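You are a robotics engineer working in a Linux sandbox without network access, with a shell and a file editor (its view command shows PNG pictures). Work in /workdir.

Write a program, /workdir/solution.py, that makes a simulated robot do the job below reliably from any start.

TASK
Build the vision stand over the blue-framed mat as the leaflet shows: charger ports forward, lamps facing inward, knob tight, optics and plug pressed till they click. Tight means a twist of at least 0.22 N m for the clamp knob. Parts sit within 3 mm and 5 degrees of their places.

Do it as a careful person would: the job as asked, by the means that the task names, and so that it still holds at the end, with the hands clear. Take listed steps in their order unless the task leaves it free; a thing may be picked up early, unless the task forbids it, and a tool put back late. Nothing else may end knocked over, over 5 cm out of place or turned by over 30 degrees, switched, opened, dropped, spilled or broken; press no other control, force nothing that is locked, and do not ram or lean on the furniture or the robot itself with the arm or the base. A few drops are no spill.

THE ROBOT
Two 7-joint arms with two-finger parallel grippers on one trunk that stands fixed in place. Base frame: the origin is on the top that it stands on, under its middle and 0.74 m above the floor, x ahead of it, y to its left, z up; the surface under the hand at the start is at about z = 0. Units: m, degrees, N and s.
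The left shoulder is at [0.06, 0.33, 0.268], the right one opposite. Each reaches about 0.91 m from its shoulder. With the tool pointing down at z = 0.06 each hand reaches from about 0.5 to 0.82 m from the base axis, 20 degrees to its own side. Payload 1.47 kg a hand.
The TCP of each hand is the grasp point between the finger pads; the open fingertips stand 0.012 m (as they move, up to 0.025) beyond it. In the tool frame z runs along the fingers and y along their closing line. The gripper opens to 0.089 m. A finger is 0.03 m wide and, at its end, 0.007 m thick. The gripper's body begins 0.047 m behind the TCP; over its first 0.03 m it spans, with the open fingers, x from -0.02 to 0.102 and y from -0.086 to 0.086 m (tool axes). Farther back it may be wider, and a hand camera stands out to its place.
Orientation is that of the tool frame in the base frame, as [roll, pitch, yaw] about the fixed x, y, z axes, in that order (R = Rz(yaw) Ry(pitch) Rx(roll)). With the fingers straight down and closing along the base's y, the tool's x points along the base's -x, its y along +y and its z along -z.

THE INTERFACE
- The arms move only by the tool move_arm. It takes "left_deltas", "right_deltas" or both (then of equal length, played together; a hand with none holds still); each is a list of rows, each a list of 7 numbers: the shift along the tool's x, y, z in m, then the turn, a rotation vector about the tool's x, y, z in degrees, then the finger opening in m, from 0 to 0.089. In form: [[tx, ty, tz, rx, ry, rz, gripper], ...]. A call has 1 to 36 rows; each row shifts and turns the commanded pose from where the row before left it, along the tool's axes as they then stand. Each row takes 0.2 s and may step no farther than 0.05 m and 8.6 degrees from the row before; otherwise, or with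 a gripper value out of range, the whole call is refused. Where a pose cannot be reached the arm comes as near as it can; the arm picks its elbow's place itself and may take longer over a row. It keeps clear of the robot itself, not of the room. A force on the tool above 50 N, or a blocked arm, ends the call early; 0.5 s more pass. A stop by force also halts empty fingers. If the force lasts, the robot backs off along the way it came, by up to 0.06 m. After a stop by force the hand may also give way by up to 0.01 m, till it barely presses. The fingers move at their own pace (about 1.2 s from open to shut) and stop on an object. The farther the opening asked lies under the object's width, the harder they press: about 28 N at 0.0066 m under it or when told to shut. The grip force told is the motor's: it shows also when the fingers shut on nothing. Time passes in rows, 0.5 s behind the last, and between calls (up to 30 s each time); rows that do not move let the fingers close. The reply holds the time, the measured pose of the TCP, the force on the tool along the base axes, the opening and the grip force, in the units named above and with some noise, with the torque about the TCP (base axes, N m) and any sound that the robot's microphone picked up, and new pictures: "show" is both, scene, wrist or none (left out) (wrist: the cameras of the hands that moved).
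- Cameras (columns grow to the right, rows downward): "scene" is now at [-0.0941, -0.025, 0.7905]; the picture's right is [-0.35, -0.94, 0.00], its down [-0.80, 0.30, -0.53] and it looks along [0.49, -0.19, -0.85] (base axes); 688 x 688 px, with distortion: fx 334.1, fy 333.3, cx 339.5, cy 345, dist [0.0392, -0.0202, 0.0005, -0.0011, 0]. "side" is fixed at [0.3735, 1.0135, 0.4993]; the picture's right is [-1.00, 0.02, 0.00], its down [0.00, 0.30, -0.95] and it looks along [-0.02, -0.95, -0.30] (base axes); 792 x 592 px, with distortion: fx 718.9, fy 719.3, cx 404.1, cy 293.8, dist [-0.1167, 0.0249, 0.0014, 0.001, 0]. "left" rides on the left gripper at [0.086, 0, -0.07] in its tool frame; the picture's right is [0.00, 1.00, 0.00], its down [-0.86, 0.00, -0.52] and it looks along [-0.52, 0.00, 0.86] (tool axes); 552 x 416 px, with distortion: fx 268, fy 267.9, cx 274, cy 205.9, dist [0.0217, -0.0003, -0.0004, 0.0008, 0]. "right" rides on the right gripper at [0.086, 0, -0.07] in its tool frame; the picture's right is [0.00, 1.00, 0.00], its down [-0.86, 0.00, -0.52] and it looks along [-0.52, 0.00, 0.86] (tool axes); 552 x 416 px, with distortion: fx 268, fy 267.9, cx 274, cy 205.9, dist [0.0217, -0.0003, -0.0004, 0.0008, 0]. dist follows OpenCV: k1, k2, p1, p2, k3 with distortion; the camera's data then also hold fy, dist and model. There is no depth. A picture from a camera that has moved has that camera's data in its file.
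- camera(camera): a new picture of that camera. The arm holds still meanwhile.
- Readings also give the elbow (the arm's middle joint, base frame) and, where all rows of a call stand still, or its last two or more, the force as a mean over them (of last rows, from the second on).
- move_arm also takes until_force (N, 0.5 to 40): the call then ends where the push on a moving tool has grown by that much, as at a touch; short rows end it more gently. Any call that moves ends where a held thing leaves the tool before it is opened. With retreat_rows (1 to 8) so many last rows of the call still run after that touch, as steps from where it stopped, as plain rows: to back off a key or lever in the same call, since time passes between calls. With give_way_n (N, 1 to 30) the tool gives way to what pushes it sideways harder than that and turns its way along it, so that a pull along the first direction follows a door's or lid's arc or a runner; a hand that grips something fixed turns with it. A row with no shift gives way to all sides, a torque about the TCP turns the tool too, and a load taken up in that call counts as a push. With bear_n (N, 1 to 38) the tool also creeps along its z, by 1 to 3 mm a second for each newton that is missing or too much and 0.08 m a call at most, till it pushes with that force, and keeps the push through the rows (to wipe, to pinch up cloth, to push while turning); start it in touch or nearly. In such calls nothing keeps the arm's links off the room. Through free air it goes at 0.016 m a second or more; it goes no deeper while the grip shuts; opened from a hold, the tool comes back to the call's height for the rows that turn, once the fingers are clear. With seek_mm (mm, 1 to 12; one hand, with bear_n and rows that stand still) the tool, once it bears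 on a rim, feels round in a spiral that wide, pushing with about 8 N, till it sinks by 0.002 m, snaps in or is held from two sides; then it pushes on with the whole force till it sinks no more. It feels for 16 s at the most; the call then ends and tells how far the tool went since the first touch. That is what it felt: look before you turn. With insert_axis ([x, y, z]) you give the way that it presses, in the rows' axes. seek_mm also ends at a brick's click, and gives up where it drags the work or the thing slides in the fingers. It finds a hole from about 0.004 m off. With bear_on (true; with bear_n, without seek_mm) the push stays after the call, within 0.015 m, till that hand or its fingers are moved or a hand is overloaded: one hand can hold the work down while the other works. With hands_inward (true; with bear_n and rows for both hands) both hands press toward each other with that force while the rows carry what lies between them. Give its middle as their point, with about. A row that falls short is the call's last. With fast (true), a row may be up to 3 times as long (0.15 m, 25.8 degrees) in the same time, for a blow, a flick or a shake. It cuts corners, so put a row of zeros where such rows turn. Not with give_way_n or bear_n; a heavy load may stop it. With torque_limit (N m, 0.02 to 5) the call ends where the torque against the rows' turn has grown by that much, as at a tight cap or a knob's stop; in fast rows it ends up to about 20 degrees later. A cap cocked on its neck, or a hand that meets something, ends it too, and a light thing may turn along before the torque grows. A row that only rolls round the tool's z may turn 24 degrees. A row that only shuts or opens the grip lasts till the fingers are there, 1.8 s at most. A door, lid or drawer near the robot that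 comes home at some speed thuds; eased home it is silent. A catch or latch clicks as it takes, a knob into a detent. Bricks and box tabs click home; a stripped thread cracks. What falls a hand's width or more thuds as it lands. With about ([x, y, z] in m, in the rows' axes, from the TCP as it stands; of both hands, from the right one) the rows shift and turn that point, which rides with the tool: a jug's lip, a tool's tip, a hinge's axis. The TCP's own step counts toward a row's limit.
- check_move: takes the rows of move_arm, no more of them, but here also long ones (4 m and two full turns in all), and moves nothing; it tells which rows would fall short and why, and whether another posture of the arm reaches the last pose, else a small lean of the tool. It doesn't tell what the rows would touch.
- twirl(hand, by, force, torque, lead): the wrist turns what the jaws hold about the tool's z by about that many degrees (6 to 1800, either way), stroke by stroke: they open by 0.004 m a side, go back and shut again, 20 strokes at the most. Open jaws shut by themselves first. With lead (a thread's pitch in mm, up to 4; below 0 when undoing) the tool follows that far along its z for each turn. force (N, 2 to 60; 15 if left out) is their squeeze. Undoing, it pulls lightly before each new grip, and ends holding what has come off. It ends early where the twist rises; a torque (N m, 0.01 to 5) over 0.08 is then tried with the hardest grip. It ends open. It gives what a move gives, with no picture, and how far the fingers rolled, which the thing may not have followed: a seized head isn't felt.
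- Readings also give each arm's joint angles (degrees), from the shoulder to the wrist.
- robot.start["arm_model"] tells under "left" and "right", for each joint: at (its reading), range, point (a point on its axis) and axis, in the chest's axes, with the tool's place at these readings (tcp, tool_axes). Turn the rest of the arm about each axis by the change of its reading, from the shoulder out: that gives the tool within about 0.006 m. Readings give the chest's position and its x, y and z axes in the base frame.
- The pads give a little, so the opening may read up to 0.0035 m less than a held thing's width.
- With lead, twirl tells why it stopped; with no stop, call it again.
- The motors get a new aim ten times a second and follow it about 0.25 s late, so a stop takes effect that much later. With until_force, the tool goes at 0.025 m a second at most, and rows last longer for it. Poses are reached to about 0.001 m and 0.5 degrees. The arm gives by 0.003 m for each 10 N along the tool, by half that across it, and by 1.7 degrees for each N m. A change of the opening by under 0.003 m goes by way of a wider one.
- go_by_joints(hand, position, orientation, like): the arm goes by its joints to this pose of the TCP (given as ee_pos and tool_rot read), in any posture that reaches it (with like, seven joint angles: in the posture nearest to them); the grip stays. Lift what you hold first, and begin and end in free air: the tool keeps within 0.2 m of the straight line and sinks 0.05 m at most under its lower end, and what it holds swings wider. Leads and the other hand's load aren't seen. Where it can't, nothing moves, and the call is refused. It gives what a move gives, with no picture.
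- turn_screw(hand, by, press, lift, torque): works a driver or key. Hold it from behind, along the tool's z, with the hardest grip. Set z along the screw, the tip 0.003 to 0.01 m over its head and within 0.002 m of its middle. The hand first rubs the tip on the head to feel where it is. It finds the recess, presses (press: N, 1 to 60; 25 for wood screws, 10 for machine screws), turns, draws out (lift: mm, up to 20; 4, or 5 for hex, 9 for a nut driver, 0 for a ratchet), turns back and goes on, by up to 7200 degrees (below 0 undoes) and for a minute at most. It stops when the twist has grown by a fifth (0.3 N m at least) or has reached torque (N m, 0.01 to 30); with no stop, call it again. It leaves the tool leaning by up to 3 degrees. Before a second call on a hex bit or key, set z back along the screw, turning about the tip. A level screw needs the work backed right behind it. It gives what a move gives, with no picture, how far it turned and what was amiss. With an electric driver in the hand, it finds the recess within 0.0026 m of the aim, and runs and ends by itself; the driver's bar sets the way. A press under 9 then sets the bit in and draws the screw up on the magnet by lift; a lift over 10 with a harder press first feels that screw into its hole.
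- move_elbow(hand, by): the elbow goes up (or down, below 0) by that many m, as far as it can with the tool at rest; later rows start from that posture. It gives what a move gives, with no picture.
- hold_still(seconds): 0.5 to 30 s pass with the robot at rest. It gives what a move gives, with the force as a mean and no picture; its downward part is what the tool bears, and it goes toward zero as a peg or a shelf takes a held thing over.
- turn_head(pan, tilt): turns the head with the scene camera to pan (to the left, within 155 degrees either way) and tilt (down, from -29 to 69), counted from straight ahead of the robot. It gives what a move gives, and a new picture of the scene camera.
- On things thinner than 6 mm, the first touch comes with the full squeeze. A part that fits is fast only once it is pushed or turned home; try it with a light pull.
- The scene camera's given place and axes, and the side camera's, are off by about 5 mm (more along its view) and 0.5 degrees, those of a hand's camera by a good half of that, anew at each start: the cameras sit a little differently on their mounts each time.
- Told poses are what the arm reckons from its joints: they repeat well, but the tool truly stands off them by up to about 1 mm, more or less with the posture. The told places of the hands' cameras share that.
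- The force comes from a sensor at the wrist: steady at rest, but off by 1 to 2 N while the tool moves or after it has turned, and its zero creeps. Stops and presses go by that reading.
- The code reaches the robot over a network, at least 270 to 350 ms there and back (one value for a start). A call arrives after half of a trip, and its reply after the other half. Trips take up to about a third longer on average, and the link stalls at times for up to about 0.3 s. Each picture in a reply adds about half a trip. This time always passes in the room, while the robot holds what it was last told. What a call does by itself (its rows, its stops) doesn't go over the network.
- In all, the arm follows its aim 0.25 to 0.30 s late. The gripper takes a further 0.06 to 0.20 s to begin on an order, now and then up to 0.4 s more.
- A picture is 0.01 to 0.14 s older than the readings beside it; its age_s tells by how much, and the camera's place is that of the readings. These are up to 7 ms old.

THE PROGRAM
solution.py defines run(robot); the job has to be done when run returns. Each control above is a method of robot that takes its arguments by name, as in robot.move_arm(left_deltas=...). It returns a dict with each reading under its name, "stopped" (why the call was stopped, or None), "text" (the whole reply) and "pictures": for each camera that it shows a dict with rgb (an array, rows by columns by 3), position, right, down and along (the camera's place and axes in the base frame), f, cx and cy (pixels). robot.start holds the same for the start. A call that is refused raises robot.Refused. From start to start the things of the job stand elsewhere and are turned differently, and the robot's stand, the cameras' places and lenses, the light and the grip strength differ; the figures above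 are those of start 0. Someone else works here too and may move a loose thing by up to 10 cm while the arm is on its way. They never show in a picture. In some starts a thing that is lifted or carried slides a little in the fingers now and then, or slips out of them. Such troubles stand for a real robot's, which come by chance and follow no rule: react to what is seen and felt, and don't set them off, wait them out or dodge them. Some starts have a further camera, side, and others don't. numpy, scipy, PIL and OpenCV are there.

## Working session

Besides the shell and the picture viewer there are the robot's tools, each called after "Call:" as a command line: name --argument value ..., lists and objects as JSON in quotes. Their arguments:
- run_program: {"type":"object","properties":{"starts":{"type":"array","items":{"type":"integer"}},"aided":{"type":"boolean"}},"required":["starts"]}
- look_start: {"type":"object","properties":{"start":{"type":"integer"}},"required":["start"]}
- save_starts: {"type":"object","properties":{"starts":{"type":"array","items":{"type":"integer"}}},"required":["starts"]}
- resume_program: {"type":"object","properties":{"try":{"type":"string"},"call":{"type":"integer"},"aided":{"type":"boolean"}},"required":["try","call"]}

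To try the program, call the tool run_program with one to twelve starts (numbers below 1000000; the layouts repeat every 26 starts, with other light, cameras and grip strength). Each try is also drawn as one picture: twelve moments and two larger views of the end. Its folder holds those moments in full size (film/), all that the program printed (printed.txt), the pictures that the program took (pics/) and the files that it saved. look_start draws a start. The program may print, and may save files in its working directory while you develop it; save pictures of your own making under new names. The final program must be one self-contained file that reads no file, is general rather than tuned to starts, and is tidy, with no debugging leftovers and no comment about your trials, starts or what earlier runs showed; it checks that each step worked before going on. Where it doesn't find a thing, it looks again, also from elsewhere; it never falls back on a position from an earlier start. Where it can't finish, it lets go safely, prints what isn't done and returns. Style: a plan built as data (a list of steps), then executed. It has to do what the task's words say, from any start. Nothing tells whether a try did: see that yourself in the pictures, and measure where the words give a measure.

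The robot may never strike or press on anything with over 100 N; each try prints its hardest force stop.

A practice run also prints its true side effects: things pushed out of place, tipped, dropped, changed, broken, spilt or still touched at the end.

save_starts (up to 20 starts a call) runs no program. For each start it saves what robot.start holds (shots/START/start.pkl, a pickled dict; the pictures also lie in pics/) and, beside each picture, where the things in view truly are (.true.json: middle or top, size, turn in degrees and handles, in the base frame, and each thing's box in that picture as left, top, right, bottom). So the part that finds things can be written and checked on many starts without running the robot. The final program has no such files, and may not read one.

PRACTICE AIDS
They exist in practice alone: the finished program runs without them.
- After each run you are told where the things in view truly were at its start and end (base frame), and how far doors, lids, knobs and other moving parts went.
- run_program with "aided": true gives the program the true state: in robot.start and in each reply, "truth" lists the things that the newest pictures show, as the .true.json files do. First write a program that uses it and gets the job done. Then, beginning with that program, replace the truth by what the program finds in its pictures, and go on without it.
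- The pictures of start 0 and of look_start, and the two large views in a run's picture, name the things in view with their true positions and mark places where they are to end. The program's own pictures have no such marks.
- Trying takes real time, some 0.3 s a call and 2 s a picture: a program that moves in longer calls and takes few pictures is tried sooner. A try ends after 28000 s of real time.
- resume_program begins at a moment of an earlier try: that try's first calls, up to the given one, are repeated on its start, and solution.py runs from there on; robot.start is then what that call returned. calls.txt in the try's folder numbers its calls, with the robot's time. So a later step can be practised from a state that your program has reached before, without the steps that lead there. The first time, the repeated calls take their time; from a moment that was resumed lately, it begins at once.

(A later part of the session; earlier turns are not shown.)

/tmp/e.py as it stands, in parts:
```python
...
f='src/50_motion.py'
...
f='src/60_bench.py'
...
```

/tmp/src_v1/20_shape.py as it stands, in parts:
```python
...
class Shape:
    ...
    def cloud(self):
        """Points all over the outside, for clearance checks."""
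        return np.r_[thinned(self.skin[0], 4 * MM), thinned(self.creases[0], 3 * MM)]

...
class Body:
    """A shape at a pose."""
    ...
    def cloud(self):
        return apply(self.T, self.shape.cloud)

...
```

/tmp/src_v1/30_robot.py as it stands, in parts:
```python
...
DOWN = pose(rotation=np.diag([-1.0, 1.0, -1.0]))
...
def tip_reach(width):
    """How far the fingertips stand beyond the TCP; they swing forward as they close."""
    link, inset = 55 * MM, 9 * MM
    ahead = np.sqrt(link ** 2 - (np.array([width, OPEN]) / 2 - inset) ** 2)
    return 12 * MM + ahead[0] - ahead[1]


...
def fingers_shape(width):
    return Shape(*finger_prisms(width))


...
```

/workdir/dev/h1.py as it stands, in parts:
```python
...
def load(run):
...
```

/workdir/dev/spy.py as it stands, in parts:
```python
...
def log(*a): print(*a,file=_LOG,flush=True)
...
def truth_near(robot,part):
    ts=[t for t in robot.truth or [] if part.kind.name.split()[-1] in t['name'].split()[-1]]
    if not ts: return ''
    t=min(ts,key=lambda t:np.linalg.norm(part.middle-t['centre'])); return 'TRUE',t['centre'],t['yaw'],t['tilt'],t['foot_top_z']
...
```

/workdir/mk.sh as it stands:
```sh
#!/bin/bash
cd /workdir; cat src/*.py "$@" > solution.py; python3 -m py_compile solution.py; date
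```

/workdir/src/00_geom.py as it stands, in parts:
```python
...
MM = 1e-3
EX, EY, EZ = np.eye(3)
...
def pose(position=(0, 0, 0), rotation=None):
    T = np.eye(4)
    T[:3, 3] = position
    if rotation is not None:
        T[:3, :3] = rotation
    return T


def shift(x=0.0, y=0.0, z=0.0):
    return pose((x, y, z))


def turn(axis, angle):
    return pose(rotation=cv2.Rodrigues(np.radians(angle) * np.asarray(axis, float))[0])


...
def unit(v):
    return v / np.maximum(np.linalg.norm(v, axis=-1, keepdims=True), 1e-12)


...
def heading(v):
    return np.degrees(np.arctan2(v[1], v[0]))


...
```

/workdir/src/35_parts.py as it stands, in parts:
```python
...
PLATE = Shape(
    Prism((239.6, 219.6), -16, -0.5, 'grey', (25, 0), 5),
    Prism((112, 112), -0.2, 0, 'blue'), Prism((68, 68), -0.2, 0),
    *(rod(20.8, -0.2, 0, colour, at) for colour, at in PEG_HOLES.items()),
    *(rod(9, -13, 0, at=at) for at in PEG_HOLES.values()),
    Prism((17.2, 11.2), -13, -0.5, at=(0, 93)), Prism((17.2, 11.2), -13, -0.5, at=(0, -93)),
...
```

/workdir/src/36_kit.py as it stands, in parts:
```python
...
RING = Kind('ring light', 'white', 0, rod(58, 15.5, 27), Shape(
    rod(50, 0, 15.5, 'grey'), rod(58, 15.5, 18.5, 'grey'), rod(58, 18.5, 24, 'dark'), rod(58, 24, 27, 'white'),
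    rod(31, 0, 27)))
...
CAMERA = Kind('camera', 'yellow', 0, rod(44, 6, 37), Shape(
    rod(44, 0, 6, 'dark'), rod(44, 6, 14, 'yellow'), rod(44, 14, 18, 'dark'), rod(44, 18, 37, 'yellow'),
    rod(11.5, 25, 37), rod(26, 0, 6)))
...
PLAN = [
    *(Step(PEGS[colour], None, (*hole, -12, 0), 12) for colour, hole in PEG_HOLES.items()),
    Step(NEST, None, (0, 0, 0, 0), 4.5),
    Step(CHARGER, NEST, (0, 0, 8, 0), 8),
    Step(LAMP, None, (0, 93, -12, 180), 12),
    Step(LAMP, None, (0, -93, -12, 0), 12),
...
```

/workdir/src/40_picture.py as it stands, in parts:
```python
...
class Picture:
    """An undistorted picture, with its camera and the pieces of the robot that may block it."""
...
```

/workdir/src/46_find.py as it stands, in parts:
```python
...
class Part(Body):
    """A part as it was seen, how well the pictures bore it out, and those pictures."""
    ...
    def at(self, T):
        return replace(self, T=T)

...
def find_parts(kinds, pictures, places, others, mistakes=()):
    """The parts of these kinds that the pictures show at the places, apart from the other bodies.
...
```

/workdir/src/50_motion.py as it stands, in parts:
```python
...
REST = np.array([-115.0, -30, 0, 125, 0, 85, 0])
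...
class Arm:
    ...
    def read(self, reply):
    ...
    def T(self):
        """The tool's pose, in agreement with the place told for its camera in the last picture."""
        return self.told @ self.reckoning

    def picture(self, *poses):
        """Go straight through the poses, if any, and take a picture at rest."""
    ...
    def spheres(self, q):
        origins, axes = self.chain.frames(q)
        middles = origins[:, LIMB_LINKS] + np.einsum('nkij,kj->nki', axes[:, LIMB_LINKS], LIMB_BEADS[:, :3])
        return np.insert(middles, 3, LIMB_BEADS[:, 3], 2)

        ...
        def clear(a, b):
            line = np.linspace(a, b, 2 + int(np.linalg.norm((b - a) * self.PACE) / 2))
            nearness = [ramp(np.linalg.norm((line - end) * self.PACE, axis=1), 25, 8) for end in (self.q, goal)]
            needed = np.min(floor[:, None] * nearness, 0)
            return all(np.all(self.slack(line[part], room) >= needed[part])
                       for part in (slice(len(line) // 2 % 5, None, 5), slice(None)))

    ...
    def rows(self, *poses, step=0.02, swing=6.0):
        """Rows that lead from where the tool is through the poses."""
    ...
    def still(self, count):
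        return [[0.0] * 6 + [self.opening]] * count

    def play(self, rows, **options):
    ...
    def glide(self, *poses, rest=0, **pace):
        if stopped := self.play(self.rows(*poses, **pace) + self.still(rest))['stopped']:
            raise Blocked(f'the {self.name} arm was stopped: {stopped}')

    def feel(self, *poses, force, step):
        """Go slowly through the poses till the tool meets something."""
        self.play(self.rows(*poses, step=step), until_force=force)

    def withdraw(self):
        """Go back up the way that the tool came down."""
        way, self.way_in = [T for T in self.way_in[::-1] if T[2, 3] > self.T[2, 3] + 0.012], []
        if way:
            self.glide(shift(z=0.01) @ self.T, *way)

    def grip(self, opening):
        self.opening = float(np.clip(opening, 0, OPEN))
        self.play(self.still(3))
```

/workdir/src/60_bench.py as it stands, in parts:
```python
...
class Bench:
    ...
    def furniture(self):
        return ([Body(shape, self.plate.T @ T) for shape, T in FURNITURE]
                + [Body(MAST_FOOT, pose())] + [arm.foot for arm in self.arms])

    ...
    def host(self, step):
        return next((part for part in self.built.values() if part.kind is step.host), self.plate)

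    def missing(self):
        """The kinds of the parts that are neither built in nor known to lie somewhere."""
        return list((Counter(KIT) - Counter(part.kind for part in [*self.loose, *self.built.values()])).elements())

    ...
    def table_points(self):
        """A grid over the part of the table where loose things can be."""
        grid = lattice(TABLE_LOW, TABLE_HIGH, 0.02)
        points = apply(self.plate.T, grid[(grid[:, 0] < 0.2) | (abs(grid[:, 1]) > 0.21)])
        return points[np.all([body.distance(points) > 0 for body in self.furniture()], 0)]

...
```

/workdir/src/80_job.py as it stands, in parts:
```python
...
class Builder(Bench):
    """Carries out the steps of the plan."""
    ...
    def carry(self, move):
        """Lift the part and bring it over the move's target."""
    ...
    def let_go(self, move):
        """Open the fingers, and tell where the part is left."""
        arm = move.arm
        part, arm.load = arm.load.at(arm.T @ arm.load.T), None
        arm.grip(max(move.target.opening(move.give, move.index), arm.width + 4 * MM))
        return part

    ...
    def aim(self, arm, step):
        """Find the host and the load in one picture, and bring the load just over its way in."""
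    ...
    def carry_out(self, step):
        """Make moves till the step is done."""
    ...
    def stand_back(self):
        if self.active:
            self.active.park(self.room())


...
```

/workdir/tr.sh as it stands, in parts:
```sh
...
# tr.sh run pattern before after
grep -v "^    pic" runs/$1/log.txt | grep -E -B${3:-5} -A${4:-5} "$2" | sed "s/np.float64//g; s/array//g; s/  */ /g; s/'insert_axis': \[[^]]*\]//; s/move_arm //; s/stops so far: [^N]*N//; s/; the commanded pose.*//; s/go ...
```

```bash
cd /workdir && cat > dev/rs.py <<'E'
import pickle
def restore(robot,run,nbuilt):
    """Builder as it was in an earlier run at the resumed call"""
    robot.start.setdefault('arm_model',pickle.load(open('/workdir/shots/%d/start.pkl'%(int(run.split('start')[1])%26),'rb'))['arm_model'])
    B=Builder(robot); fh=open('/workdir/runs/'+run+'/p.pks','rb'); pics=[]; A={a.name:a for a in B.arms}
    while True:
        try: d=pickle.load(fh)
        except Exception: break
        if 'rgb' in d:
            if len(pics)<18:
                p=Picture.__new__(Picture); p.__dict__.update({k:v for k,v in d.items() if k not in('error','tool')}); p.mount=A[d['hand']].mount; p.fingers=Body(fingers_shape(round(d['width'],3)),d['tool']); pics.append(p)
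        elif 'plate' in d: B.plate=Body(PLATE,d['plate']); A[d['hand']].mount.error=d['error']; B.calibrated.append(A[d['hand']])
    for st in PLAN[:nbuilt]: B.built[st]=Part(st.kind.shape,st.goal(B.host(st)),st.kind)
    B.loose=find_parts(B.missing(),pics,B.table_points(),[B.plate]+B.furniture())
    B.active=max(B.arms,key=lambda a:abs(a.q-REST).max())
    for a in B.arms: a.opening=a.width; a.waiting=a.spheres(REST)[0]
    return B
E
cat > dev/e13.py <<'E'
def stepwise(arm,d,n,until,tag):
    f0=arm.read(arm.play(arm.still(3))) and arm.force.copy(); m0=arm.torque.copy(); T0=arm.T.copy(); out=[]
    for i in range(n):
        r=arm.play([[*(T0[:3,:3].T@d).tolist(),0,0,0,arm.opening]]+arm.still(2)); f=arm.force-f0
        out.append('%.1f:%.1f%s'%((arm.T-T0)[:3,3]@unit(d)*1e3,-f@unit(d),r.get('heard') or ''))
        if until(-f@unit(d),r): break
    log('EXP',tag,*out)
def build_in(self,move):
    arm,step=move.arm,move.target.step; arm.sounds.clear(); self.carry(move); seat=self.aim(arm,step)
    lift=max(move.target.lift,2.5*MM if step.kind is CAMERA else 3.5*MM)
    for dx,dy in [(0,0)]+[(r*np.cos(a),r*np.sin(a)) for r,n in((.9e-3,6),(1.8e-3,10)) for a in np.arange(n)*2*np.pi/n]:
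        s=shift(dx,dy)@seat
        arm.glide(shift(z=2*MM)@arm.T,shift(z=step.depth*MM+1.5*MM)@s,rest=1)
        arm.feel(shift(z=lift)@s,force=2,step=0.7*MM); sh=arm.T[2,3]-seat[2,3]; log('EXP tap',step.kind.name,round(dx*1e3,1),round(dy*1e3,1),round(sh*1e3,1),arm.sounds)
        if sh<lift+0.6*MM: break
    goal=step.goal(self.host(step)); part=self.let_go(move).at(goal); self.built[step]=part
    arm.picture(shift(z=0.05)@arm.T); log('EXP placed',truth_near(self.robot,part),part.middle*1e3)
    w={RING:0.038,CAMERA:0.016}.get(step.kind,0.002); arm.grip(w)
    top=pose(part.middle*[1,1,0])@shift(z=part.cloud[:,2].max()+tip_reach(w))@turn(EZ,heading(-arm.T[:,0]))@DOWN
    arm.glide(shift(z=0.03)@top,shift(z=0.003)@top)
    stepwise(arm,-0.5*MM*EZ,30,lambda f,r:f>16,'press '+step.kind.name)
    arm.picture(shift(z=0.05)@arm.T); log('EXP pressed',truth_near(self.robot,part),arm.sounds); arm.withdraw()
Builder.build_in=build_in
@guarded
def run(robot):
    B=restore(robot,'020_start7',13)
    for st in PLAN[13:]: B.carry_out(st)
    B.stand_back()
E
./mk.sh dev/spy.py dev/rs.py dev/e13.py
```

```text
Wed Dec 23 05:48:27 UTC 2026
```

Call:
resume_program --try "020_start7" --call 424 --aided true

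```text
start 7: the program ran to its end; ended at 1881 s after 290 calls; force stops 0; side effects: none; picture: runs/021_start7/film.png
truly, at the start (base frame, m): corner peg middle [0.06, -0.067, 0.015], turned -3.0 degrees; corner peg middle [0.443, 0.043, 0.015], turned 111.0 degrees; corner peg middle [0.415, 0.224, 0.015], turned 163.0 degrees; corner peg middle [0.369, 0.064, 0.015], turned -122.0 degrees; side lamp middle [0.463, -0.044, 0.014], turned 42.0 degrees; side lamp middle [0.355, 0.194, 0.032], turned -150.0 degrees; part nest middle [0.042, -0.211, 0.008], turned -117.0 degrees; demo charger middle [0.142, 0.002, 0.015], turned -14.0 degrees; column middle [0.49, -0.296, 0.085], turned -75.0 degrees; camera arm middle [0.377, -0.223, 0.01], turned -86.0 degrees; clamp collar middle [0.439, 0.158, 0.005], turned -23.0 degrees; clamp knob middle [0.084, 0.138, 0.011], turned -176.0 degrees; ring light middle [0.195, -0.389, 0.014], turned 166.0 degrees; lens middle [0.344, -0.305, 0.021], turned 179.0 degrees; camera middle [0.196, -0.245, 0.019], turned -84.0 degrees; radio plug middle [0.295, 0.161, 0.023], turned 130.0 degrees
truly, at the end (base frame, m): corner peg middle [0.223, 0.007, 0.019], turned -70.0 degrees; corner peg middle [0.223, -0.117, 0.019], turned 121.0 degrees; corner peg middle [0.347, 0.007, 0.019], turned -5.0 degrees; corner peg middle [0.347, -0.117, 0.019], turned 143.0 degrees; side lamp middle [0.285, -0.148, 0.036], turned 91.0 degrees; side lamp middle [0.285, 0.038, 0.036], turned -90.0 degrees; part nest middle [0.285, -0.055, 0.024], turned 90.0 degrees; demo charger middle [0.285, -0.055, 0.039], turned -90.0 degrees; column middle [0.397, -0.055, 0.101], turned -90.0 degrees; camera arm middle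 [0.334, -0.055, 0.155], turned -90.0 degrees; clamp collar middle [0.397, -0.056, 0.17], turned 4.0 degrees; clamp knob middle [0.397, -0.055, 0.186], turned -104.0 degrees; ring light middle [0.285, -0.056, 0.154], turned 46.0 degrees; lens middle [0.284, -0.056, 0.167], turned -172.0 degrees; camera middle [0.284, -0.056, 0.201], turned 135.0 degrees; radio plug middle [0.284, -0.056, 0.228], turned -157.0 degrees
While fitting the ring light: the right arm was stopped: stopped in row 3 (right hand): the held thing left the tool; the commanded pose is now the measured one.
While fitting the lens: the left arm was stopped: stopped in row 3 (left hand): the held thing left the tool; the commanded pose is now the measured one.
588 552 cpu 34 MB 395 06:09:18
```

```bash
cd /workdir && grep -E "^(EXP|STEP|TROUBLE|found)|heard" runs/021_start7/log.txt | sed 's/np.float64//g; s/ M \[[^]]*\]//; s/  */ /g' | cut -c1-330
```

```text
STEP ring light 6.9 right 0 Grasp -15 105 [0. 0. 8.] Seat 0.0105 0 0
EXP tap ring light 0.0 0.0 13.6 []
EXP tap ring light 0.9 0.0 14.3 []
EXP tap ring light 0.5 0.8 13.8 []
EXP tap ring light -0.4 0.8 10.1 []
EXP placed ('TRUE', [0.284, -0.055, 0.156], 50.0, 1, [0.142, 0.17]) [285.3 -54.66 156.59]
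 #39 move_arm r 3r t 1426.1 p [285.4 -55.5 192.7] F [-0.6 0. 1.7] w 38.1 0.0 heard: snap
EXP press ring light 0.0:0.0 1.0:-0.1 0.9:-0.2 2.2:-0.1 2.2:0.1 3.1:-0.2 3.1:-0.3 3.9:0.6 4.0:0.4 4.4:1.6 5.0:1.7snap 5.0:2.7 5.0:2.5 5.3:4.0 5.3:3.6 5.6:5.4 5.6:5.8 5.6:5.6 5.8:7.2 5.8:7.1 5.9:9.0 5.9:8.9 6.1:11.2 6.1:11.3 6.0:11.0 6.2:13.6 6.2:13.3 6.3:14.8 6.3:14.8 6.3:16.4
TROUBLE the right arm was stopped: stopped in row 3 (right hand): the held thing left the tool; the commanded pose is now the measured one
STEP lens 1.6 left 0 Grasp 0 120 [0. 0. 6.] Seat 0.0 0 0
EXP tap lens 0.0 0.0 19.1 []
EXP tap lens 0.9 0.0 19.7 []
EXP tap lens 0.5 0.8 19.5 []
EXP tap lens -0.4 0.8 3.2 []
EXP placed ('TRUE', [0.284, -0.053, 0.168], -168.0, 1, [0.147, 0.19]) [285.13 -53.55 168.01]
 #99 move_arm l 3r t 1537.5 p [284.3 -53.8 212.8] F [-0.1 0.1 0.6] w 2.0 0.2 heard: snap
EXP press lens 0.1:-0.1 1.2:0.1 1.2:0.1 2.4:0.2 2.3:0.2 2.9:1.3 3.7:0.6snap 3.7:0.6 3.8:2.9 3.8:2.6 3.9:5.1 4.0:5.1 4.1:5.9 4.2:7.1 4.2:7.2 4.3:8.0 4.6:7.7 3.9:2.9 3.8:2.9 4.0:4.9 4.0:5.0 4.2:6.7 4.2:6.3 4.3:7.8 4.4:9.0 4.4:8.7 4.4:8.7 4.6:11.2 4.8:12.0 4.9:13.3
TROUBLE the left arm was stopped: stopped in row 3 (left hand): the held thing left the tool; the commanded pose is now the measured one
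STEP camera 1.8 left 0 Grasp -15 120 [ 0. 0. 10.] Seat 0 0 0
EXP tap camera 0.0 0.0 3.7 []
EXP tap camera 0.9 0.0 4.4 []
EXP tap camera 0.5 0.8 4.5 []
EXP tap camera -0.4 0.8 3.2 []
EXP tap camera -0.9 0.0 3.3 []
EXP tap camera -0.5 -0.8 4.0 []
EXP tap camera 0.5 -0.8 4.5 []
EXP tap camera 1.8 0.0 5.1 []
EXP tap camera 1.5 1.1 5.3 []
EXP tap camera 0.6 1.7 4.0 []
EXP tap camera -0.6 1.7 3.7 []
EXP tap camera -1.5 1.1 2.7 []
EXP placed ('TRUE', [0.283, -0.056, 0.202], 139.0, 1, [0.183, 0.221]) [285.19 -56.28 200.83]
 #176 move_arm l 3r t 1678.7 p [284.1 -57.1 244.3] F [-0.3 0. 3.4] w 15.6 0.2 heard: snap
 #181 move_arm l 3r t 1685.8 p [284. -57.3 244.1] F [-0.7 0.5 5.9] w 15.6 0.0 heard: pop
EXP press camera 0.8:-0.2 0.7:-0.3 1.9:-0.1 1.8:-0.1 2.3:1.3 2.4:1.4 2.7:2.1 2.7:2.2 3.3:3.0snap 3.3:3.0 3.4:3.8 3.4:4.2 3.5:5.3 3.5:5.5pop 3.7:7.0 3.7:7.0 4.0:8.7 4.0:8.5 4.0:8.7 4.1:10.4 4.1:10.6 4.2:12.0 4.2:12.3 4.2:14.0 4.2:14.0 4.3:15.8 4.3:15.7 4.4:17.3
EXP pressed ('TRUE', [0.283, -0.056, 0.201], 139.0, 1, [0.182, 0.219]) ['snap', 'pop']
STEP radio plug 0.1 right 0 Grasp 0 120 [0. 0. 8.] Seat 0 0 0
EXP tap radio plug 0.0 0.0 6.8 []
EXP tap radio plug 0.9 0.0 7.8 []
EXP tap radio plug 0.5 0.8 7.5 []
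EXP tap radio plug -0.4 0.8 7.0 []
EXP tap radio plug -0.9 0.0 7.0 []
EXP tap radio plug -0.5 -0.8 6.8 []
EXP tap radio plug 0.5 -0.8 7.0 []
EXP tap radio plug 1.8 0.0 8.0 []
EXP tap radio plug 1.5 1.1 7.1 []
EXP tap radio plug 0.6 1.7 8.4 []
EXP tap radio plug -0.6 1.7 7.0 []
EXP tap radio plug -1.5 1.1 6.8 []
EXP tap radio plug -1.8 0.0 7.5 []
EXP tap radio plug -1.5 -1.1 7.2 []
EXP tap radio plug -0.6 -1.7 7.1 []
EXP tap radio plug 0.6 -1.7 6.8 []
EXP tap radio plug 1.5 -1.1 7.8 []
EXP placed ('TRUE', [0.284, -0.057, 0.235], -157.0, 3, [0.218, 0.253]) [283.71 -55.42 228.13]
 #268 move_arm r 3r t 1847.6 p [283.5 -55.2 270.5] F [-0.8 -0.2 6.2] w 1.4 0.1 heard: snap
EXP press radio plug 0.0:-0.1 0.6:0.2 0.8:0.2 1.1:1.4 1.1:1.4 1.5:2.2 1.5:2.2 1.7:2.6 2.2:4.0 2.2:4.0 2.7:4.1 4.3:2.3 5.2:1.7snap 5.3:1.5 5.4:2.5 5.8:3.8 5.8:3.7 5.8:3.8 6.1:6.0 6.2:6.0 6.1:6.1 6.4:7.4 6.4:7.5 6.5:9.0 6.5:9.2 6.3:11.2 6.3:11.2 6.3:11.0 6.4:12.8 6.4:13.1
EXP pressed ('TRUE', [0.284, -0.056, 0.228], -157.0, 1, [0.21, 0.245]) ['snap']
```

```bash
cd /workdir && cat > dev/e14.py <<'E'
def stepwise(arm,d,n,until,tag):
    arm.play(arm.still(3)); f0=arm.force.copy(); m0=arm.torque.copy(); T0=arm.T.copy(); out=[]
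    for i in range(n):
        r=arm.play([[*(T0[:3,:3].T@d).tolist(),0,0,0,arm.opening]]+arm.still(2)); f=arm.force-f0
        out.append('%.1f:%.1f/%.2f%s'%((arm.T-T0)[:3,3]@unit(d)*1e3,-f@unit(d),np.linalg.norm(arm.torque-m0),r.get('heard') or ''))
        if until(-f@unit(d),r): break
    log('EXP',tag,*out)
def state(B,arm,tag):
    arm.picture(); log('EXP',tag,*[(t['name'][:4],np.round(np.array(t['centre'])*1e3).astype(int).tolist(),t['tilt']) for t in B.robot.truth if t['name'] in('ring light','lens','camera')],arm.sounds)
def press(B,arm,part,w,pitch,dx,fmax):
    arm.grip(w); arm.sounds.clear()
    top=pose(part.middle*[1,1,0])@shift(z=part.cloud[:,2].max())@turn(EZ,heading(-arm.T[:,0]))@shift(dx)@DOWN@turn(EY,pitch)@shift(np.sign(pitch)*0.015,0,-tip_reach(w))
    for T in (shift(z=0.03)@top,shift(z=0.003)@top,shift(z=0.003)@top): arm.play(arm.rows(T))
    stepwise(arm,-1*MM*EZ,16,lambda f,r:f>fmax or 'pop' in (r.get('heard') or ''),f'press {part.kind.name} {dx}')
    for _ in range(2): arm.play(arm.rows(shift(z=0.03)@top))
def build_in(self,move):
    arm,step=move.arm,move.target.step; arm.sounds.clear(); self.carry(move); seat=self.aim(arm,step)
    lift=max(move.target.lift,2.5*MM if step.kind is CAMERA else 3.5*MM)
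    for dx,dy in [(0,0)]+[(r*np.cos(a),r*np.sin(a)) for r,n in((.9e-3,6),(1.8e-3,10)) for a in 2.2+np.arange(n)*2*np.pi/n]:
        s=shift(dx,dy)@seat
        arm.glide(shift(z=2*MM)@arm.T,shift(z=step.depth*MM+1.5*MM)@s,rest=1)
        arm.feel(shift(z=lift)@s,force=2,step=0.7*MM); sh=arm.T[2,3]-seat[2,3]; log('EXP tap',step.kind.name,round(dx*1e3,1),round(dy*1e3,1),round(sh*1e3,1),arm.sounds)
        if sh<lift+0.9*MM: break
    goal=step.goal(self.host(step)); part=self.let_go(move).at(shift(dx,dy)@goal); self.built[step]=part
    arm.glide(shift(z=0.05)@arm.T); log('EXP goal',part.middle*1e3)
    if step.kind is not CAMERA:
        press(self,arm,part,0.038 if step.kind is RING else 0.002,0,0,5); state(self,arm,'pressed'); arm.withdraw(); return
    for dx in (0,0.008,-0.008,0.016,-0.016):
        press(self,arm,part,0.002,20,dx,14)
        if any('pop' in s for s in arm.sounds): break
    state(self,arm,'pressed')
    hold=pose(part.middle)@turn(EZ,heading(-arm.T[:,0]))@DOWN@shift(z=0.008-tip_reach(0.044))
    arm.grip(0.06); arm.glide(shift(z=0.06)@hold,hold); arm.grip(0.034); arm.sounds.clear()
    for k in range(3):
        stepwise(arm,1*MM*EZ,14,lambda f,r:f>25 or arm.T[2,3]-hold[2,3]>(0.003,0.006,0.006)[k],'pull'); state(self,arm,'lifted')
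        stepwise(arm,-1*MM*EZ,20,lambda f,r:f>5,'back'); state(self,arm,'back')
    arm.grip(0.06); arm.withdraw()
Builder.build_in=build_in
@guarded
def run(robot):
    PLAN[13].seat=(-113,0,-4.7,0); PLAN[14].seat=(0,0,5,0)
    B=restore(robot,'020_start7',13)
    for st in PLAN[13:16]: B.carry_out(st)
E
./mk.sh dev/spy.py dev/rs.py dev/e14.py
```

```text
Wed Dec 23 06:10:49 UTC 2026
```

Call:
resume_program --try "020_start7" --call 424 --aided true

```text
start 7: the program ran to its end; ended at 1639 s after 164 calls; force stops 0; side effects: none; picture: runs/022_start7/film.png
truly, at the start (base frame, m): corner peg middle [0.06, -0.067, 0.015], turned -3.0 degrees; corner peg middle [0.443, 0.043, 0.015], turned 111.0 degrees; corner peg middle [0.415, 0.224, 0.015], turned 163.0 degrees; corner peg middle [0.369, 0.064, 0.015], turned -122.0 degrees; side lamp middle [0.463, -0.044, 0.014], turned 42.0 degrees; side lamp middle [0.355, 0.194, 0.032], turned -150.0 degrees; part nest middle [0.042, -0.211, 0.008], turned -117.0 degrees; demo charger middle [0.142, 0.002, 0.015], turned -14.0 degrees; column middle [0.49, -0.296, 0.085], turned -75.0 degrees; camera arm middle [0.377, -0.223, 0.01], turned -86.0 degrees; clamp collar middle [0.439, 0.158, 0.005], turned -23.0 degrees; clamp knob middle [0.084, 0.138, 0.011], turned -176.0 degrees; ring light middle [0.195, -0.389, 0.014], turned 166.0 degrees; lens middle [0.344, -0.305, 0.021], turned 179.0 degrees; camera middle [0.196, -0.245, 0.019], turned -84.0 degrees; radio plug middle [0.295, 0.161, 0.023], turned 130.0 degrees
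truly, at the end (base frame, m): corner peg middle [0.223, 0.007, 0.019], turned -70.0 degrees; corner peg middle [0.223, -0.117, 0.019], turned 121.0 degrees; corner peg middle [0.347, 0.007, 0.019], turned -5.0 degrees; corner peg middle [0.347, -0.117, 0.019], turned 143.0 degrees; side lamp middle [0.285, -0.148, 0.036], turned 91.0 degrees; side lamp middle [0.285, 0.038, 0.036], turned -90.0 degrees; part nest middle [0.285, -0.055, 0.024], turned 90.0 degrees; demo charger middle [0.285, -0.055, 0.039], turned -90.0 degrees; column middle [0.397, -0.055, 0.101], turned -90.0 degrees; camera arm middle [0.334, -0.056, 0.155], turned -90.0 degrees; clamp collar middle [0.397, -0.056, 0.17], turned 4.0 degrees; clamp knob middle [0.397, -0.055, 0.186], turned -105.0 degrees; ring light middle [0.284, -0.056, 0.154], turned 53.0 degrees; lens middle [0.284, -0.056, 0.167], turned 163.0 degrees; camera middle [0.284, -0.056, 0.201], turned 94.0 degrees; radio plug middle [0.295, 0.161, 0.023], turned 130.0 degrees
357 327 cpu 31 MB 370 06:17:00
```

```bash
cd /workdir && grep -E "^(EXP|STEP|TROUBLE|found|Trace)|Error" runs/022_start7/log.txt | sed 's/np.float64//g; s/ M \[[^]]*\]//; s/  */ /g' | cut -c1-380
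```

```text
STEP ring light 6.9 right 0 Grasp -15 105 [0. 0. 8.] Seat 0.0105 0 0
EXP tap ring light 0.0 0.0 14.8 []
EXP tap ring light -0.5 0.7 10.9 []
EXP goal [284.72 -53.82 155.38]
EXP press ring light 0 0.0:0.1/0.00 1.2:0.1/0.03 2.1:0.0/0.02 2.6:1.5/0.02 3.3:3.1/0.06snap 3.4:4.2/0.08 3.6:6.4/0.10
EXP pressed ('ring', [284, -55, 155], 1) ('lens', [344, -305, 21], 0) ('came', [196, -245, 19], 0) ['snap']
STEP lens 1.7 left 0 Grasp 0 90 [0. 0. 6.] Seat 0.0 0 0
EXP tap lens 0.0 0.0 3.5 []
EXP goal [285.02 -53.88 166.66]
EXP press lens 0 1.1:-0.1/0.02 1.8:1.1/0.01 3.0:2.7/0.12snap 3.1:3.0/0.03 3.0:4.0/0.04 2.8:2.4/0.02 2.8:2.8/0.03 2.9:4.5/0.03 3.4:5.7/0.09
EXP pressed ('ring', [284, -55, 155], 1) ('lens', [284, -55, 167], 1) ('came', [196, -245, 19], 0) ['snap']
STEP camera 1.7 left 0 Grasp 15 285 [ 0. 0. 10.] Seat 0 0 0
EXP tap camera 0.0 0.0 2.2 []
EXP goal [285.41 -55.6 200.35]
EXP press camera 0 1.0:0.7/0.02 1.4:2.3/0.02 1.8:2.5/0.01snap 2.0:4.7/0.04 2.2:6.4/0.04 2.2:6.3/0.01 2.6:7.9/0.05pop
EXP pressed ('ring', [284, -56, 154], 1) ('lens', [284, -56, 167], 1) ('came', [283, -56, 201], 1) ['snap', 'pop']
EXP pull 0.0:-0.1/0.01 0.4:3.0/0.04 1.8:2.6/0.03 3.1:2.8/0.03
EXP lifted ('ring', [285, -55, 157], 0) ('lens', [284, -55, 170], 0) ('came', [284, -56, 204], 0) []
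EXP back 1.1:-0.1/0.01 1.6:1.7/0.07 2.2:3.7/0.06 3.1:4.3/0.02 3.2:5.3/0.02
EXP back ('ring', [285, -56, 154], 1) ('lens', [284, -56, 167], 0) ('came', [284, -56, 201], 0) []
EXP pull 0.0:-0.1/0.02 0.0:2.6/0.07 0.5:5.5/0.07 2.2:5.1/0.08 3.4:5.2/0.05 3.4:5.1/0.06 4.4:5.3/0.10 6.0:5.5/0.10
EXP lifted ('ring', [285, -56, 160], 0) ('lens', [285, -56, 173], 0) ('came', [285, -56, 207], 0) []
EXP back 1.2:0.2/0.03 2.0:0.2/0.02 2.9:0.4/0.03 4.0:0.2/0.03 4.5:1.9/0.05 5.3:3.4/0.05 6.1:4.6/0.08 6.1:5.9/0.01
EXP back ('ring', [284, -56, 154], 1) ('lens', [284, -56, 167], 0) ('came', [284, -56, 201], 0) []
EXP pull 0.0:0.1/0.01 0.0:2.9/0.04 0.4:5.7/0.05 2.2:5.2/0.06 3.5:5.5/0.05 3.5:5.5/0.07 4.4:5.5/0.04 5.9:5.3/0.04
EXP lifted ('ring', [284, -56, 160], 0) ('lens', [284, -56, 173], 0) ('came', [284, -56, 206], 0) []
EXP back 0.8:0.0/0.04 2.1:-0.1/0.02 2.7:0.0/0.04 4.0:-0.1/0.04 4.4:1.1/0.06 4.9:3.3/0.08 5.7:4.0/0.06 5.9:4.8/0.02 5.9:6.9/0.06
EXP back ('ring', [284, -56, 154], 1) ('lens', [284, -56, 167], 0) ('came', [284, -56, 201], 0) []
```

```bash
cd /workdir && ls && wc -l src/* && cat mk.sh && cat src/80_job.py
```

```text
__pycache__
dev
lay.py
lg.sh
mk.sh
pics
runs
shots
solution.py
src
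start0
tr.sh
    84 src/00_geom.py
   100 src/10_kin.py
   201 src/20_shape.py
    71 src/30_robot.py
    30 src/35_parts.py
    99 src/36_kit.py
   246 src/40_picture.py
   165 src/45_search.py
   186 src/46_find.py
   304 src/50_motion.py
   217 src/60_bench.py
   301 src/70_grasp.py
   286 src/80_job.py
  2290 total
#!/bin/bash
cd /workdir; cat src/*.py "$@" > solution.py; python3 -m py_compile solution.py; date
# ---------------------------------------------------------------- doing the steps

ATTEMPTS = 12
LOOK_HEIGHT = 22 * MM
HOME = 2.5 * MM
KNOB_TORQUE, KNOB_LEAD, KNOB_TRAVEL = 0.35, 1.25, 7.3 * MM


class Builder(Bench):
    """Carries out the steps of the plan."""
    surroundings = None

    def choose(self, step, failed):
        """The next move toward doing the step: with its own part, or with one that is in the way."""
        def move_of(part, seats):
            if not part.kind.sides and part.tilt > 1:
                part.T = part.T @ turn(EZ, heading(part.T[2]))
            source = Site(part, self.others(part), self)
            easy = 8 + part.tilt / 30 + 4 * (part.kind in self.set_aside)
            tries = (seats, easy), (spares(part, self, seats), 30), (seats, 25)
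            return next(filter(None, (choose_move(source, targets, failed, limit) for targets, limit in tries)), None)

        part = self.locate(step.kind)
        self.surroundings = self.room(low=True), Clutter(self.clutter())
        lifts = np.array([0, 0.5, 1]) * (step.depth - 5) * MM if step.depth >= 12 else [0]
        seats = [Seat(step, part, self, lift) for lift in lifts]
        shaft = np.vstack([seats[0].part.cloud + height * EZ for height in (0, 0.02, 0.04)])
        others = sorted(set(self.loose) - {part}, key=lambda other: other.distance(np.r_[part.cloud, shaft]).min())
        hindering = [other for other in others if other.distance(shaft).min() < 2 * MM]
        if not hindering and (move := move_of(part, seats)):
            return move
        for other in hindering or others[:2]:
            if move := move_of(other, []):
                return move
        self.forget(part)
        self.mistakes.append(part)
        raise Trouble(f'there is no way to get hold of the {step.kind.name}')

    def approach(self, move, site, grasp):
        """Bring the tool to the top of its way down to the site."""
        arm, path = self.use(move.arm), site.access(move.arm, move.flip, grasp, move.index)[1]
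        for posture, _ in itertools.islice(arm.postures(path, site.room, move.flip), 3) if path else ():
            if arm.travel(posture, self.room()) and arm.trace(arm.q, path, site.room, 8 * MM) is not None:
                arm.way_in = path
                return
        raise Trouble(f'the {arm.name} arm has no clear way')

    # Taking a part

    def recheck(self, part, picture):
        """Correct the part's pose by a new picture."""
        others = part.beside(self.others(part), 0.12)
        if not best_views(part.cloud, [picture], others):
            return
        pictures = (picture, *part.pictures)
        if part.level:
            T = fit(part, [picture], (2, 2, 0.2, 0, 0, 4 * (part.kind.sides > 0 or part.tilt > 1)), others, search=10)
        else:
            T = fit(part, pictures[:4], (2, 2, 2, 6, 6, 6), others, search=10)
        seen = rated(part.at(T), [picture], others)
        log('recheck', part.kind.name, np.round(seen.off(part.T), 4), round(seen.rating, 2), seen.middle * 1e3, truth_near(self.robot, seen))
        if seen.rating < 0.15 and edge_support(seen, [picture], others) < 0.65:
            self.forget(part)
            self.mistakes.append(part)
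            raise Rethink(f'the {part.kind.name} is not where it was')
        seen = oriented(seen, pictures, others)
        changed = np.any(np.greater(seen.off(part.T), (5 * MM, 12)))
        part.T, part.pictures = seen.T, pictures
        if changed:
            raise Rethink(f'the {part.kind.name} lies otherwise than it seemed to')

    def take(self, move):
        """Close the fingers on the part, after looking at it twice on the way down."""
        arm, part, grasp, offset = move.arm, move.source.part, move.take, OFFSETS[move.index]
        self.approach(move, move.source, grasp)
        arm.opening = move.source.opening(grasp, move.index)
        self.recheck(part, arm.picture())
        low = max(part.cloud[:, 2].max() + 0.045, arm.way_in[-1][2, 3] + 0.03)
        self.recheck(part, arm.picture(*[T for T in arm.way_in if T[2, 3] > low]))
        goal = part.T @ grasp.tool(offset)
        arm.feel(shift(z=0.02) @ goal, goal, force=5, step=5 * MM)
        log('short', np.round(apart(arm.T, goal), 4))
        if apart(arm.T, goal)[0] > 3 * MM:
            part.studied, part.rating = False, SURE
            raise Trouble(f'the fingers did not get round the {part.kind.name}')
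        arm.grip(grasp.width - 0.01 if grasp.exact else 0)
        self.forget(part)
        log('width', round((arm.width - grasp.width) * 1e3, 1))
        if not arm.holding or (grasp.exact and abs(arm.width - grasp.width + MM) > 3 * MM):
            raise Trouble(f'the fingers missed the {part.kind.name}')
        error = step_of(inverse(arm.T) @ goal) * [1, 0, 1, 0, 1, 0]
        arm.load = replace(part, T=nudge(error) @ inverse(move.give.tool(offset)), pictures=())

    # Setting a part down

    def carry(self, move):
        """Lift the part and bring it over the move's target."""
        arm = move.arm
        arm.feel(goal := shift(z=0.015) @ arm.T, force=15, step=5 * MM)
        if apart(arm.T, goal)[0] > 5 * MM:
            arm.load = None
            raise Trouble(f'the {move.take.kind.name} did not come up')
        arm.withdraw()
        self.approach(move, move.target, move.give)

    def view_load(self, arm, height):
        """Take a picture that high over the end of the way down, and find in it how the load sits in the fingers."""
        def support(T):
            return edge_support(held.at(T), [picture], masked=False)

        def fitted(T, spread):
            return fit(held.at(T), [picture], spread, search=8, axes=arm.T[:3, :3], masked=False)

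        above = shift(z=height) @ arm.way_in[-1]
        picture = arm.picture(*[T for T in arm.way_in if arm.T[2, 3] > T[2, 3] > above[2, 3]], above)
        if not arm.holding:
            raise Trouble(f'the {arm.load.kind.name} has slipped out of the fingers')
        held = arm.load.at(arm.T @ arm.load.T)
        firm = fitted(held.T, (1, 0.5, 0.5, 0.1, 2, 0.1))
        slid = max((fitted(arm.T @ shift(x, 0, z) @ arm.load.T, (3, 0.5, 3, 0.1, 6, 0.1))
                    for x in (-7 * MM, 0, 7 * MM) for z in (0, 8 * MM)), key=support)
        log('held', *[((held.at(T).middle - held.middle) @ arm.T[:3, :3] * 1e3, round(np.degrees(step_of(T @ inverse(held.T))[3:] @ arm.T[:3, 1]), 1), round(support(T), 2)) for T in (firm, slid)], truth_in_hand(self.robot, held, arm), note(picture, 'give', held))
        arm.load.T = inverse(arm.T) @ (slid if support(slid) > support(firm) + 0.1 else firm)
        return picture

    def let_go(self, move):
        """Open the fingers, and tell where the part is left."""
        arm = move.arm
        part, arm.load = arm.load.at(arm.T @ arm.load.T), None
        arm.grip(max(move.target.opening(move.give, move.index), arm.width + 4 * MM))
        return part

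    def set_down(self, move):
        """Set the part down loose at the move's target."""
        arm, goal = move.arm, move.target.part.T
        if move.give.exact:
            self.view_load(arm, LOOK_HEIGHT + 0.01)
        tool = goal @ inverse(arm.load.T)
        arm.glide(*[T for T in arm.way_in[:-2] if T[2, 3] < arm.T[2, 3]], shift(z=0.02) @ tool, rest=2)
        arm.feel(shift(z=-3 * MM) @ tool, force=2.5, step=1.5 * MM)
        self.loose.append(replace(self.let_go(move), T=goal, rating=SURE, studied=False))
        if isinstance(move.target, Spare):
            self.set_aside.add(move.take.kind)
        arm.withdraw()

    # Building a part in

    def aim(self, arm, step):
        """Find the host and the load in one picture, and bring the load just over its way in."""
        picture = self.view_load(arm, step.depth * MM + LOOK_HEIGHT)
        host = self.host(step)
        others = host.beside(self.others(host), 0.1) + [arm.load.at(arm.T @ arm.load.T)]
        spin = 1 if step.host in (None, NEST, BOOM) else 0
        T = fit(host, [picture], (1.5, 1.5, 0.5, 0.05, 0.05, spin), others, search=8)
        log('host', step_of(inverse(step.goal(host)) @ step.goal(Body(host.shape, T))) * [1e3, 1e3, 1e3, 57, 57, 57], round(edge_support(Body(host.shape, T), [picture], others), 2))
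        host.T = T
        seat = step.goal(host) @ inverse(arm.load.T)
        arm.glide(shift(z=(step.depth + 5) * MM) @ seat, step=0.01, rest=3)
        return seat

    @staticmethod
    def clicks(arm):
        """How many more catches were heard to take than to come undone."""
        return sum(('snap' in sound or 'click' in sound) - ('pop' in sound) for sound in arm.sounds)

    def lower(self, arm, step, seat, lift):
        """Lower the load into its seat, feeling for the way in. Tells whether it got there."""
        def short():
            log('short', (arm.T - seat)[:3, 3] * 1e3)
            return arm.T[2, 3] - seat[2, 3] - lift - KNOB_TRAVEL * (step.finish == 'screw')

        depth = lift or -4 * MM
        arm.feel(shift(z=min(arm.T[2, 3] - seat[2, 3], step.depth * MM + 4 * MM)) @ seat, shift(z=depth) @ seat,
                 force=4, step=1.5 * MM)
        if short() > HOME and arm.holding and self.clicks(arm) < 1:
            arm.play(arm.still(5), bear_n=9, seek_mm=4, insert_axis=(-arm.T[2, :3]).tolist())
        for force in (8, 14, 22) if step.finish == 'click' and not lift else ():
            if short() < 2 * HOME and arm.holding and self.clicks(arm) < 1:
                arm.feel(shift(z=-0.016) @ arm.T, force=force, step=0.5 * MM)
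        if not arm.holding:
            raise Trouble(f'the {step.kind.name} has slipped out of the fingers')
        return short() < HOME * (1 + (self.clicks(arm) > 0))

    def screw(self, arm):
        """Run the knob down its thread. Tells whether it came tight."""
        arm.play(arm.still(5), bear_n=6)
        for _ in range(5):
            reply = arm.read(self.robot.twirl(hand=arm.name, by=1800, force=20, torque=KNOB_TORQUE, lead=KNOB_LEAD))
            if reply['stopped']:
                return 'torque asked for' in reply['stopped']
        return False

    def build_in(self, move):
        """Bring the part home in its seat, let go of it and check that it sits there."""
        arm, step, lift = move.arm, move.target.step, move.target.lift
        arm.sounds.clear()
        seat = step.goal(self.host(step)) @ inverse(arm.load.T)
        way = (arm.T - seat)[:3, 3]
        started = np.hypot(*way[:2]) < 3 * MM and way[2] < step.depth * MM and angle_between(arm.T[2, :3], seat[2, :3]) < 5
        started = started and (not step.kind.sides or apart(arm.T, seat)[1] < 6)
        if not (started and self.lower(arm, step, shift(z=-way[2]) @ arm.T, lift)):
            self.carry(move)
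            if not any(self.lower(arm, step, self.aim(arm, step), lift) for _ in range(3)):
                raise Trouble(f'the {step.kind.name} does not go into its seat')
        if step.finish == 'screw':
            fast = self.screw(arm)
        else:
            fast = step.finish == 'rest' or any('snap' in sound or 'click' in sound for sound in arm.sounds)
        goal = step.goal(self.host(step))
        part = self.let_go(move).at(goal)
        picture = arm.picture(shift(z=0.045) @ arm.T)
        arm.withdraw()
        others = part.beside(self.bodies(), 0.1)
        seen = part.at(fit(part, [picture], (0.7, 0.7, 3, 0.3, 0.3, 2), others, search=10))
        log('seated', step_of(inverse(goal) @ seen.T) * [1e3, 1e3, 1e3, 57, 57, 57], round(edge_support(seen, [picture], others), 2), fast, part.middle * 1e3, truth_near(self.robot, part), note(picture, 'done', part))
        if seen.off(goal)[0] > 3 * MM or edge_support(seen, [picture], others) < 0.45:
            seen = self.study(part)
        if fast and seen.rating > LEAST_RATING and np.all(np.less(seen.off(goal), (3 * MM, 5))):
            self.built[step] = part
            return
        self.last_seen[step.kind] = part.middle
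        if seen.rating > LEAST_RATING:
            self.loose.append(seen)

    # The steps

    def recover(self, move):
        """After trouble, put back what the fingers still hold, and get them clear."""
        arm, source = move.arm, move.source
        if arm.load and arm.holding:
            T = source.part.T @ move.take.tool() @ inverse(move.give.tool())
            back = replace(move, target=Site(source.part.at(T), self.bodies(), self))
            with suppress(Trouble):
                self.carry(back)
                self.set_down(back)
        if arm.load:
            if arm.holding:
                arm.feel(shift(z=-arm.T[2, 3]) @ arm.T, force=3, step=5 * MM)
            self.last_seen[arm.load.kind], arm.load = arm.T[:3, 3], None
        if arm.opening < move.take.width:
            arm.grip(max(move.take.width, arm.width) + 2 * LEAST_GAP)
        arm.way_in = arm.way_in or [shift(z=self.floor() + 0.05 - arm.T[2, 3]) @ arm.T]
        with suppress(Trouble):
            arm.withdraw()

    def carry_out(self, step):
        """Make moves till the step is done."""
        failed = []
        for _ in range(ATTEMPTS):
            move = None
            try:
                move = self.choose(step, failed)
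                log('STEP', move.take.kind.name, round(move.cost, 1), move.arm.name, move.flip, type(move.take).__name__, move.take.pitch, move.give.azimuth, OFFSETS[move.index] * 1e3, type(move.target).__name__, getattr(move.target, 'lift', None), round(move.source.part.tilt), round(move.target.part.tilt))
                self.take(move)
                if isinstance(move.target, Seat):
                    self.build_in(move)
                else:
                    self.carry(move)
                    self.set_down(move)
            except Trouble as trouble:
                print(f'While fitting the {step.kind.name}: {trouble}.')
                log('TROUBLE', trouble)
                if move:
                    self.recover(move)
                    failed.append((move.arm, move.source.part.T @ move.take.tool(OFFSETS[move.index]), trouble.weight))
            if step in self.built:
                return
        raise Trouble(f'the {step.kind.name} could not be fitted')

    def stand_back(self):
        if self.active:
            self.active.park(self.room())


def run(robot):
    cv2.setNumThreads(1)
    builder = Builder(robot)
    try:
        builder.survey()
        for step in PLAN:
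            builder.carry_out(step)
    except (Trouble, robot.Refused) as trouble:
        print(f'Stopping: {trouble}.')
    builder.stand_back()
    undone = [step.kind.name for step in PLAN if step not in builder.built]
    print(f'Not done: {", ".join(undone)}.' if undone else 'The vision stand is built.')
```

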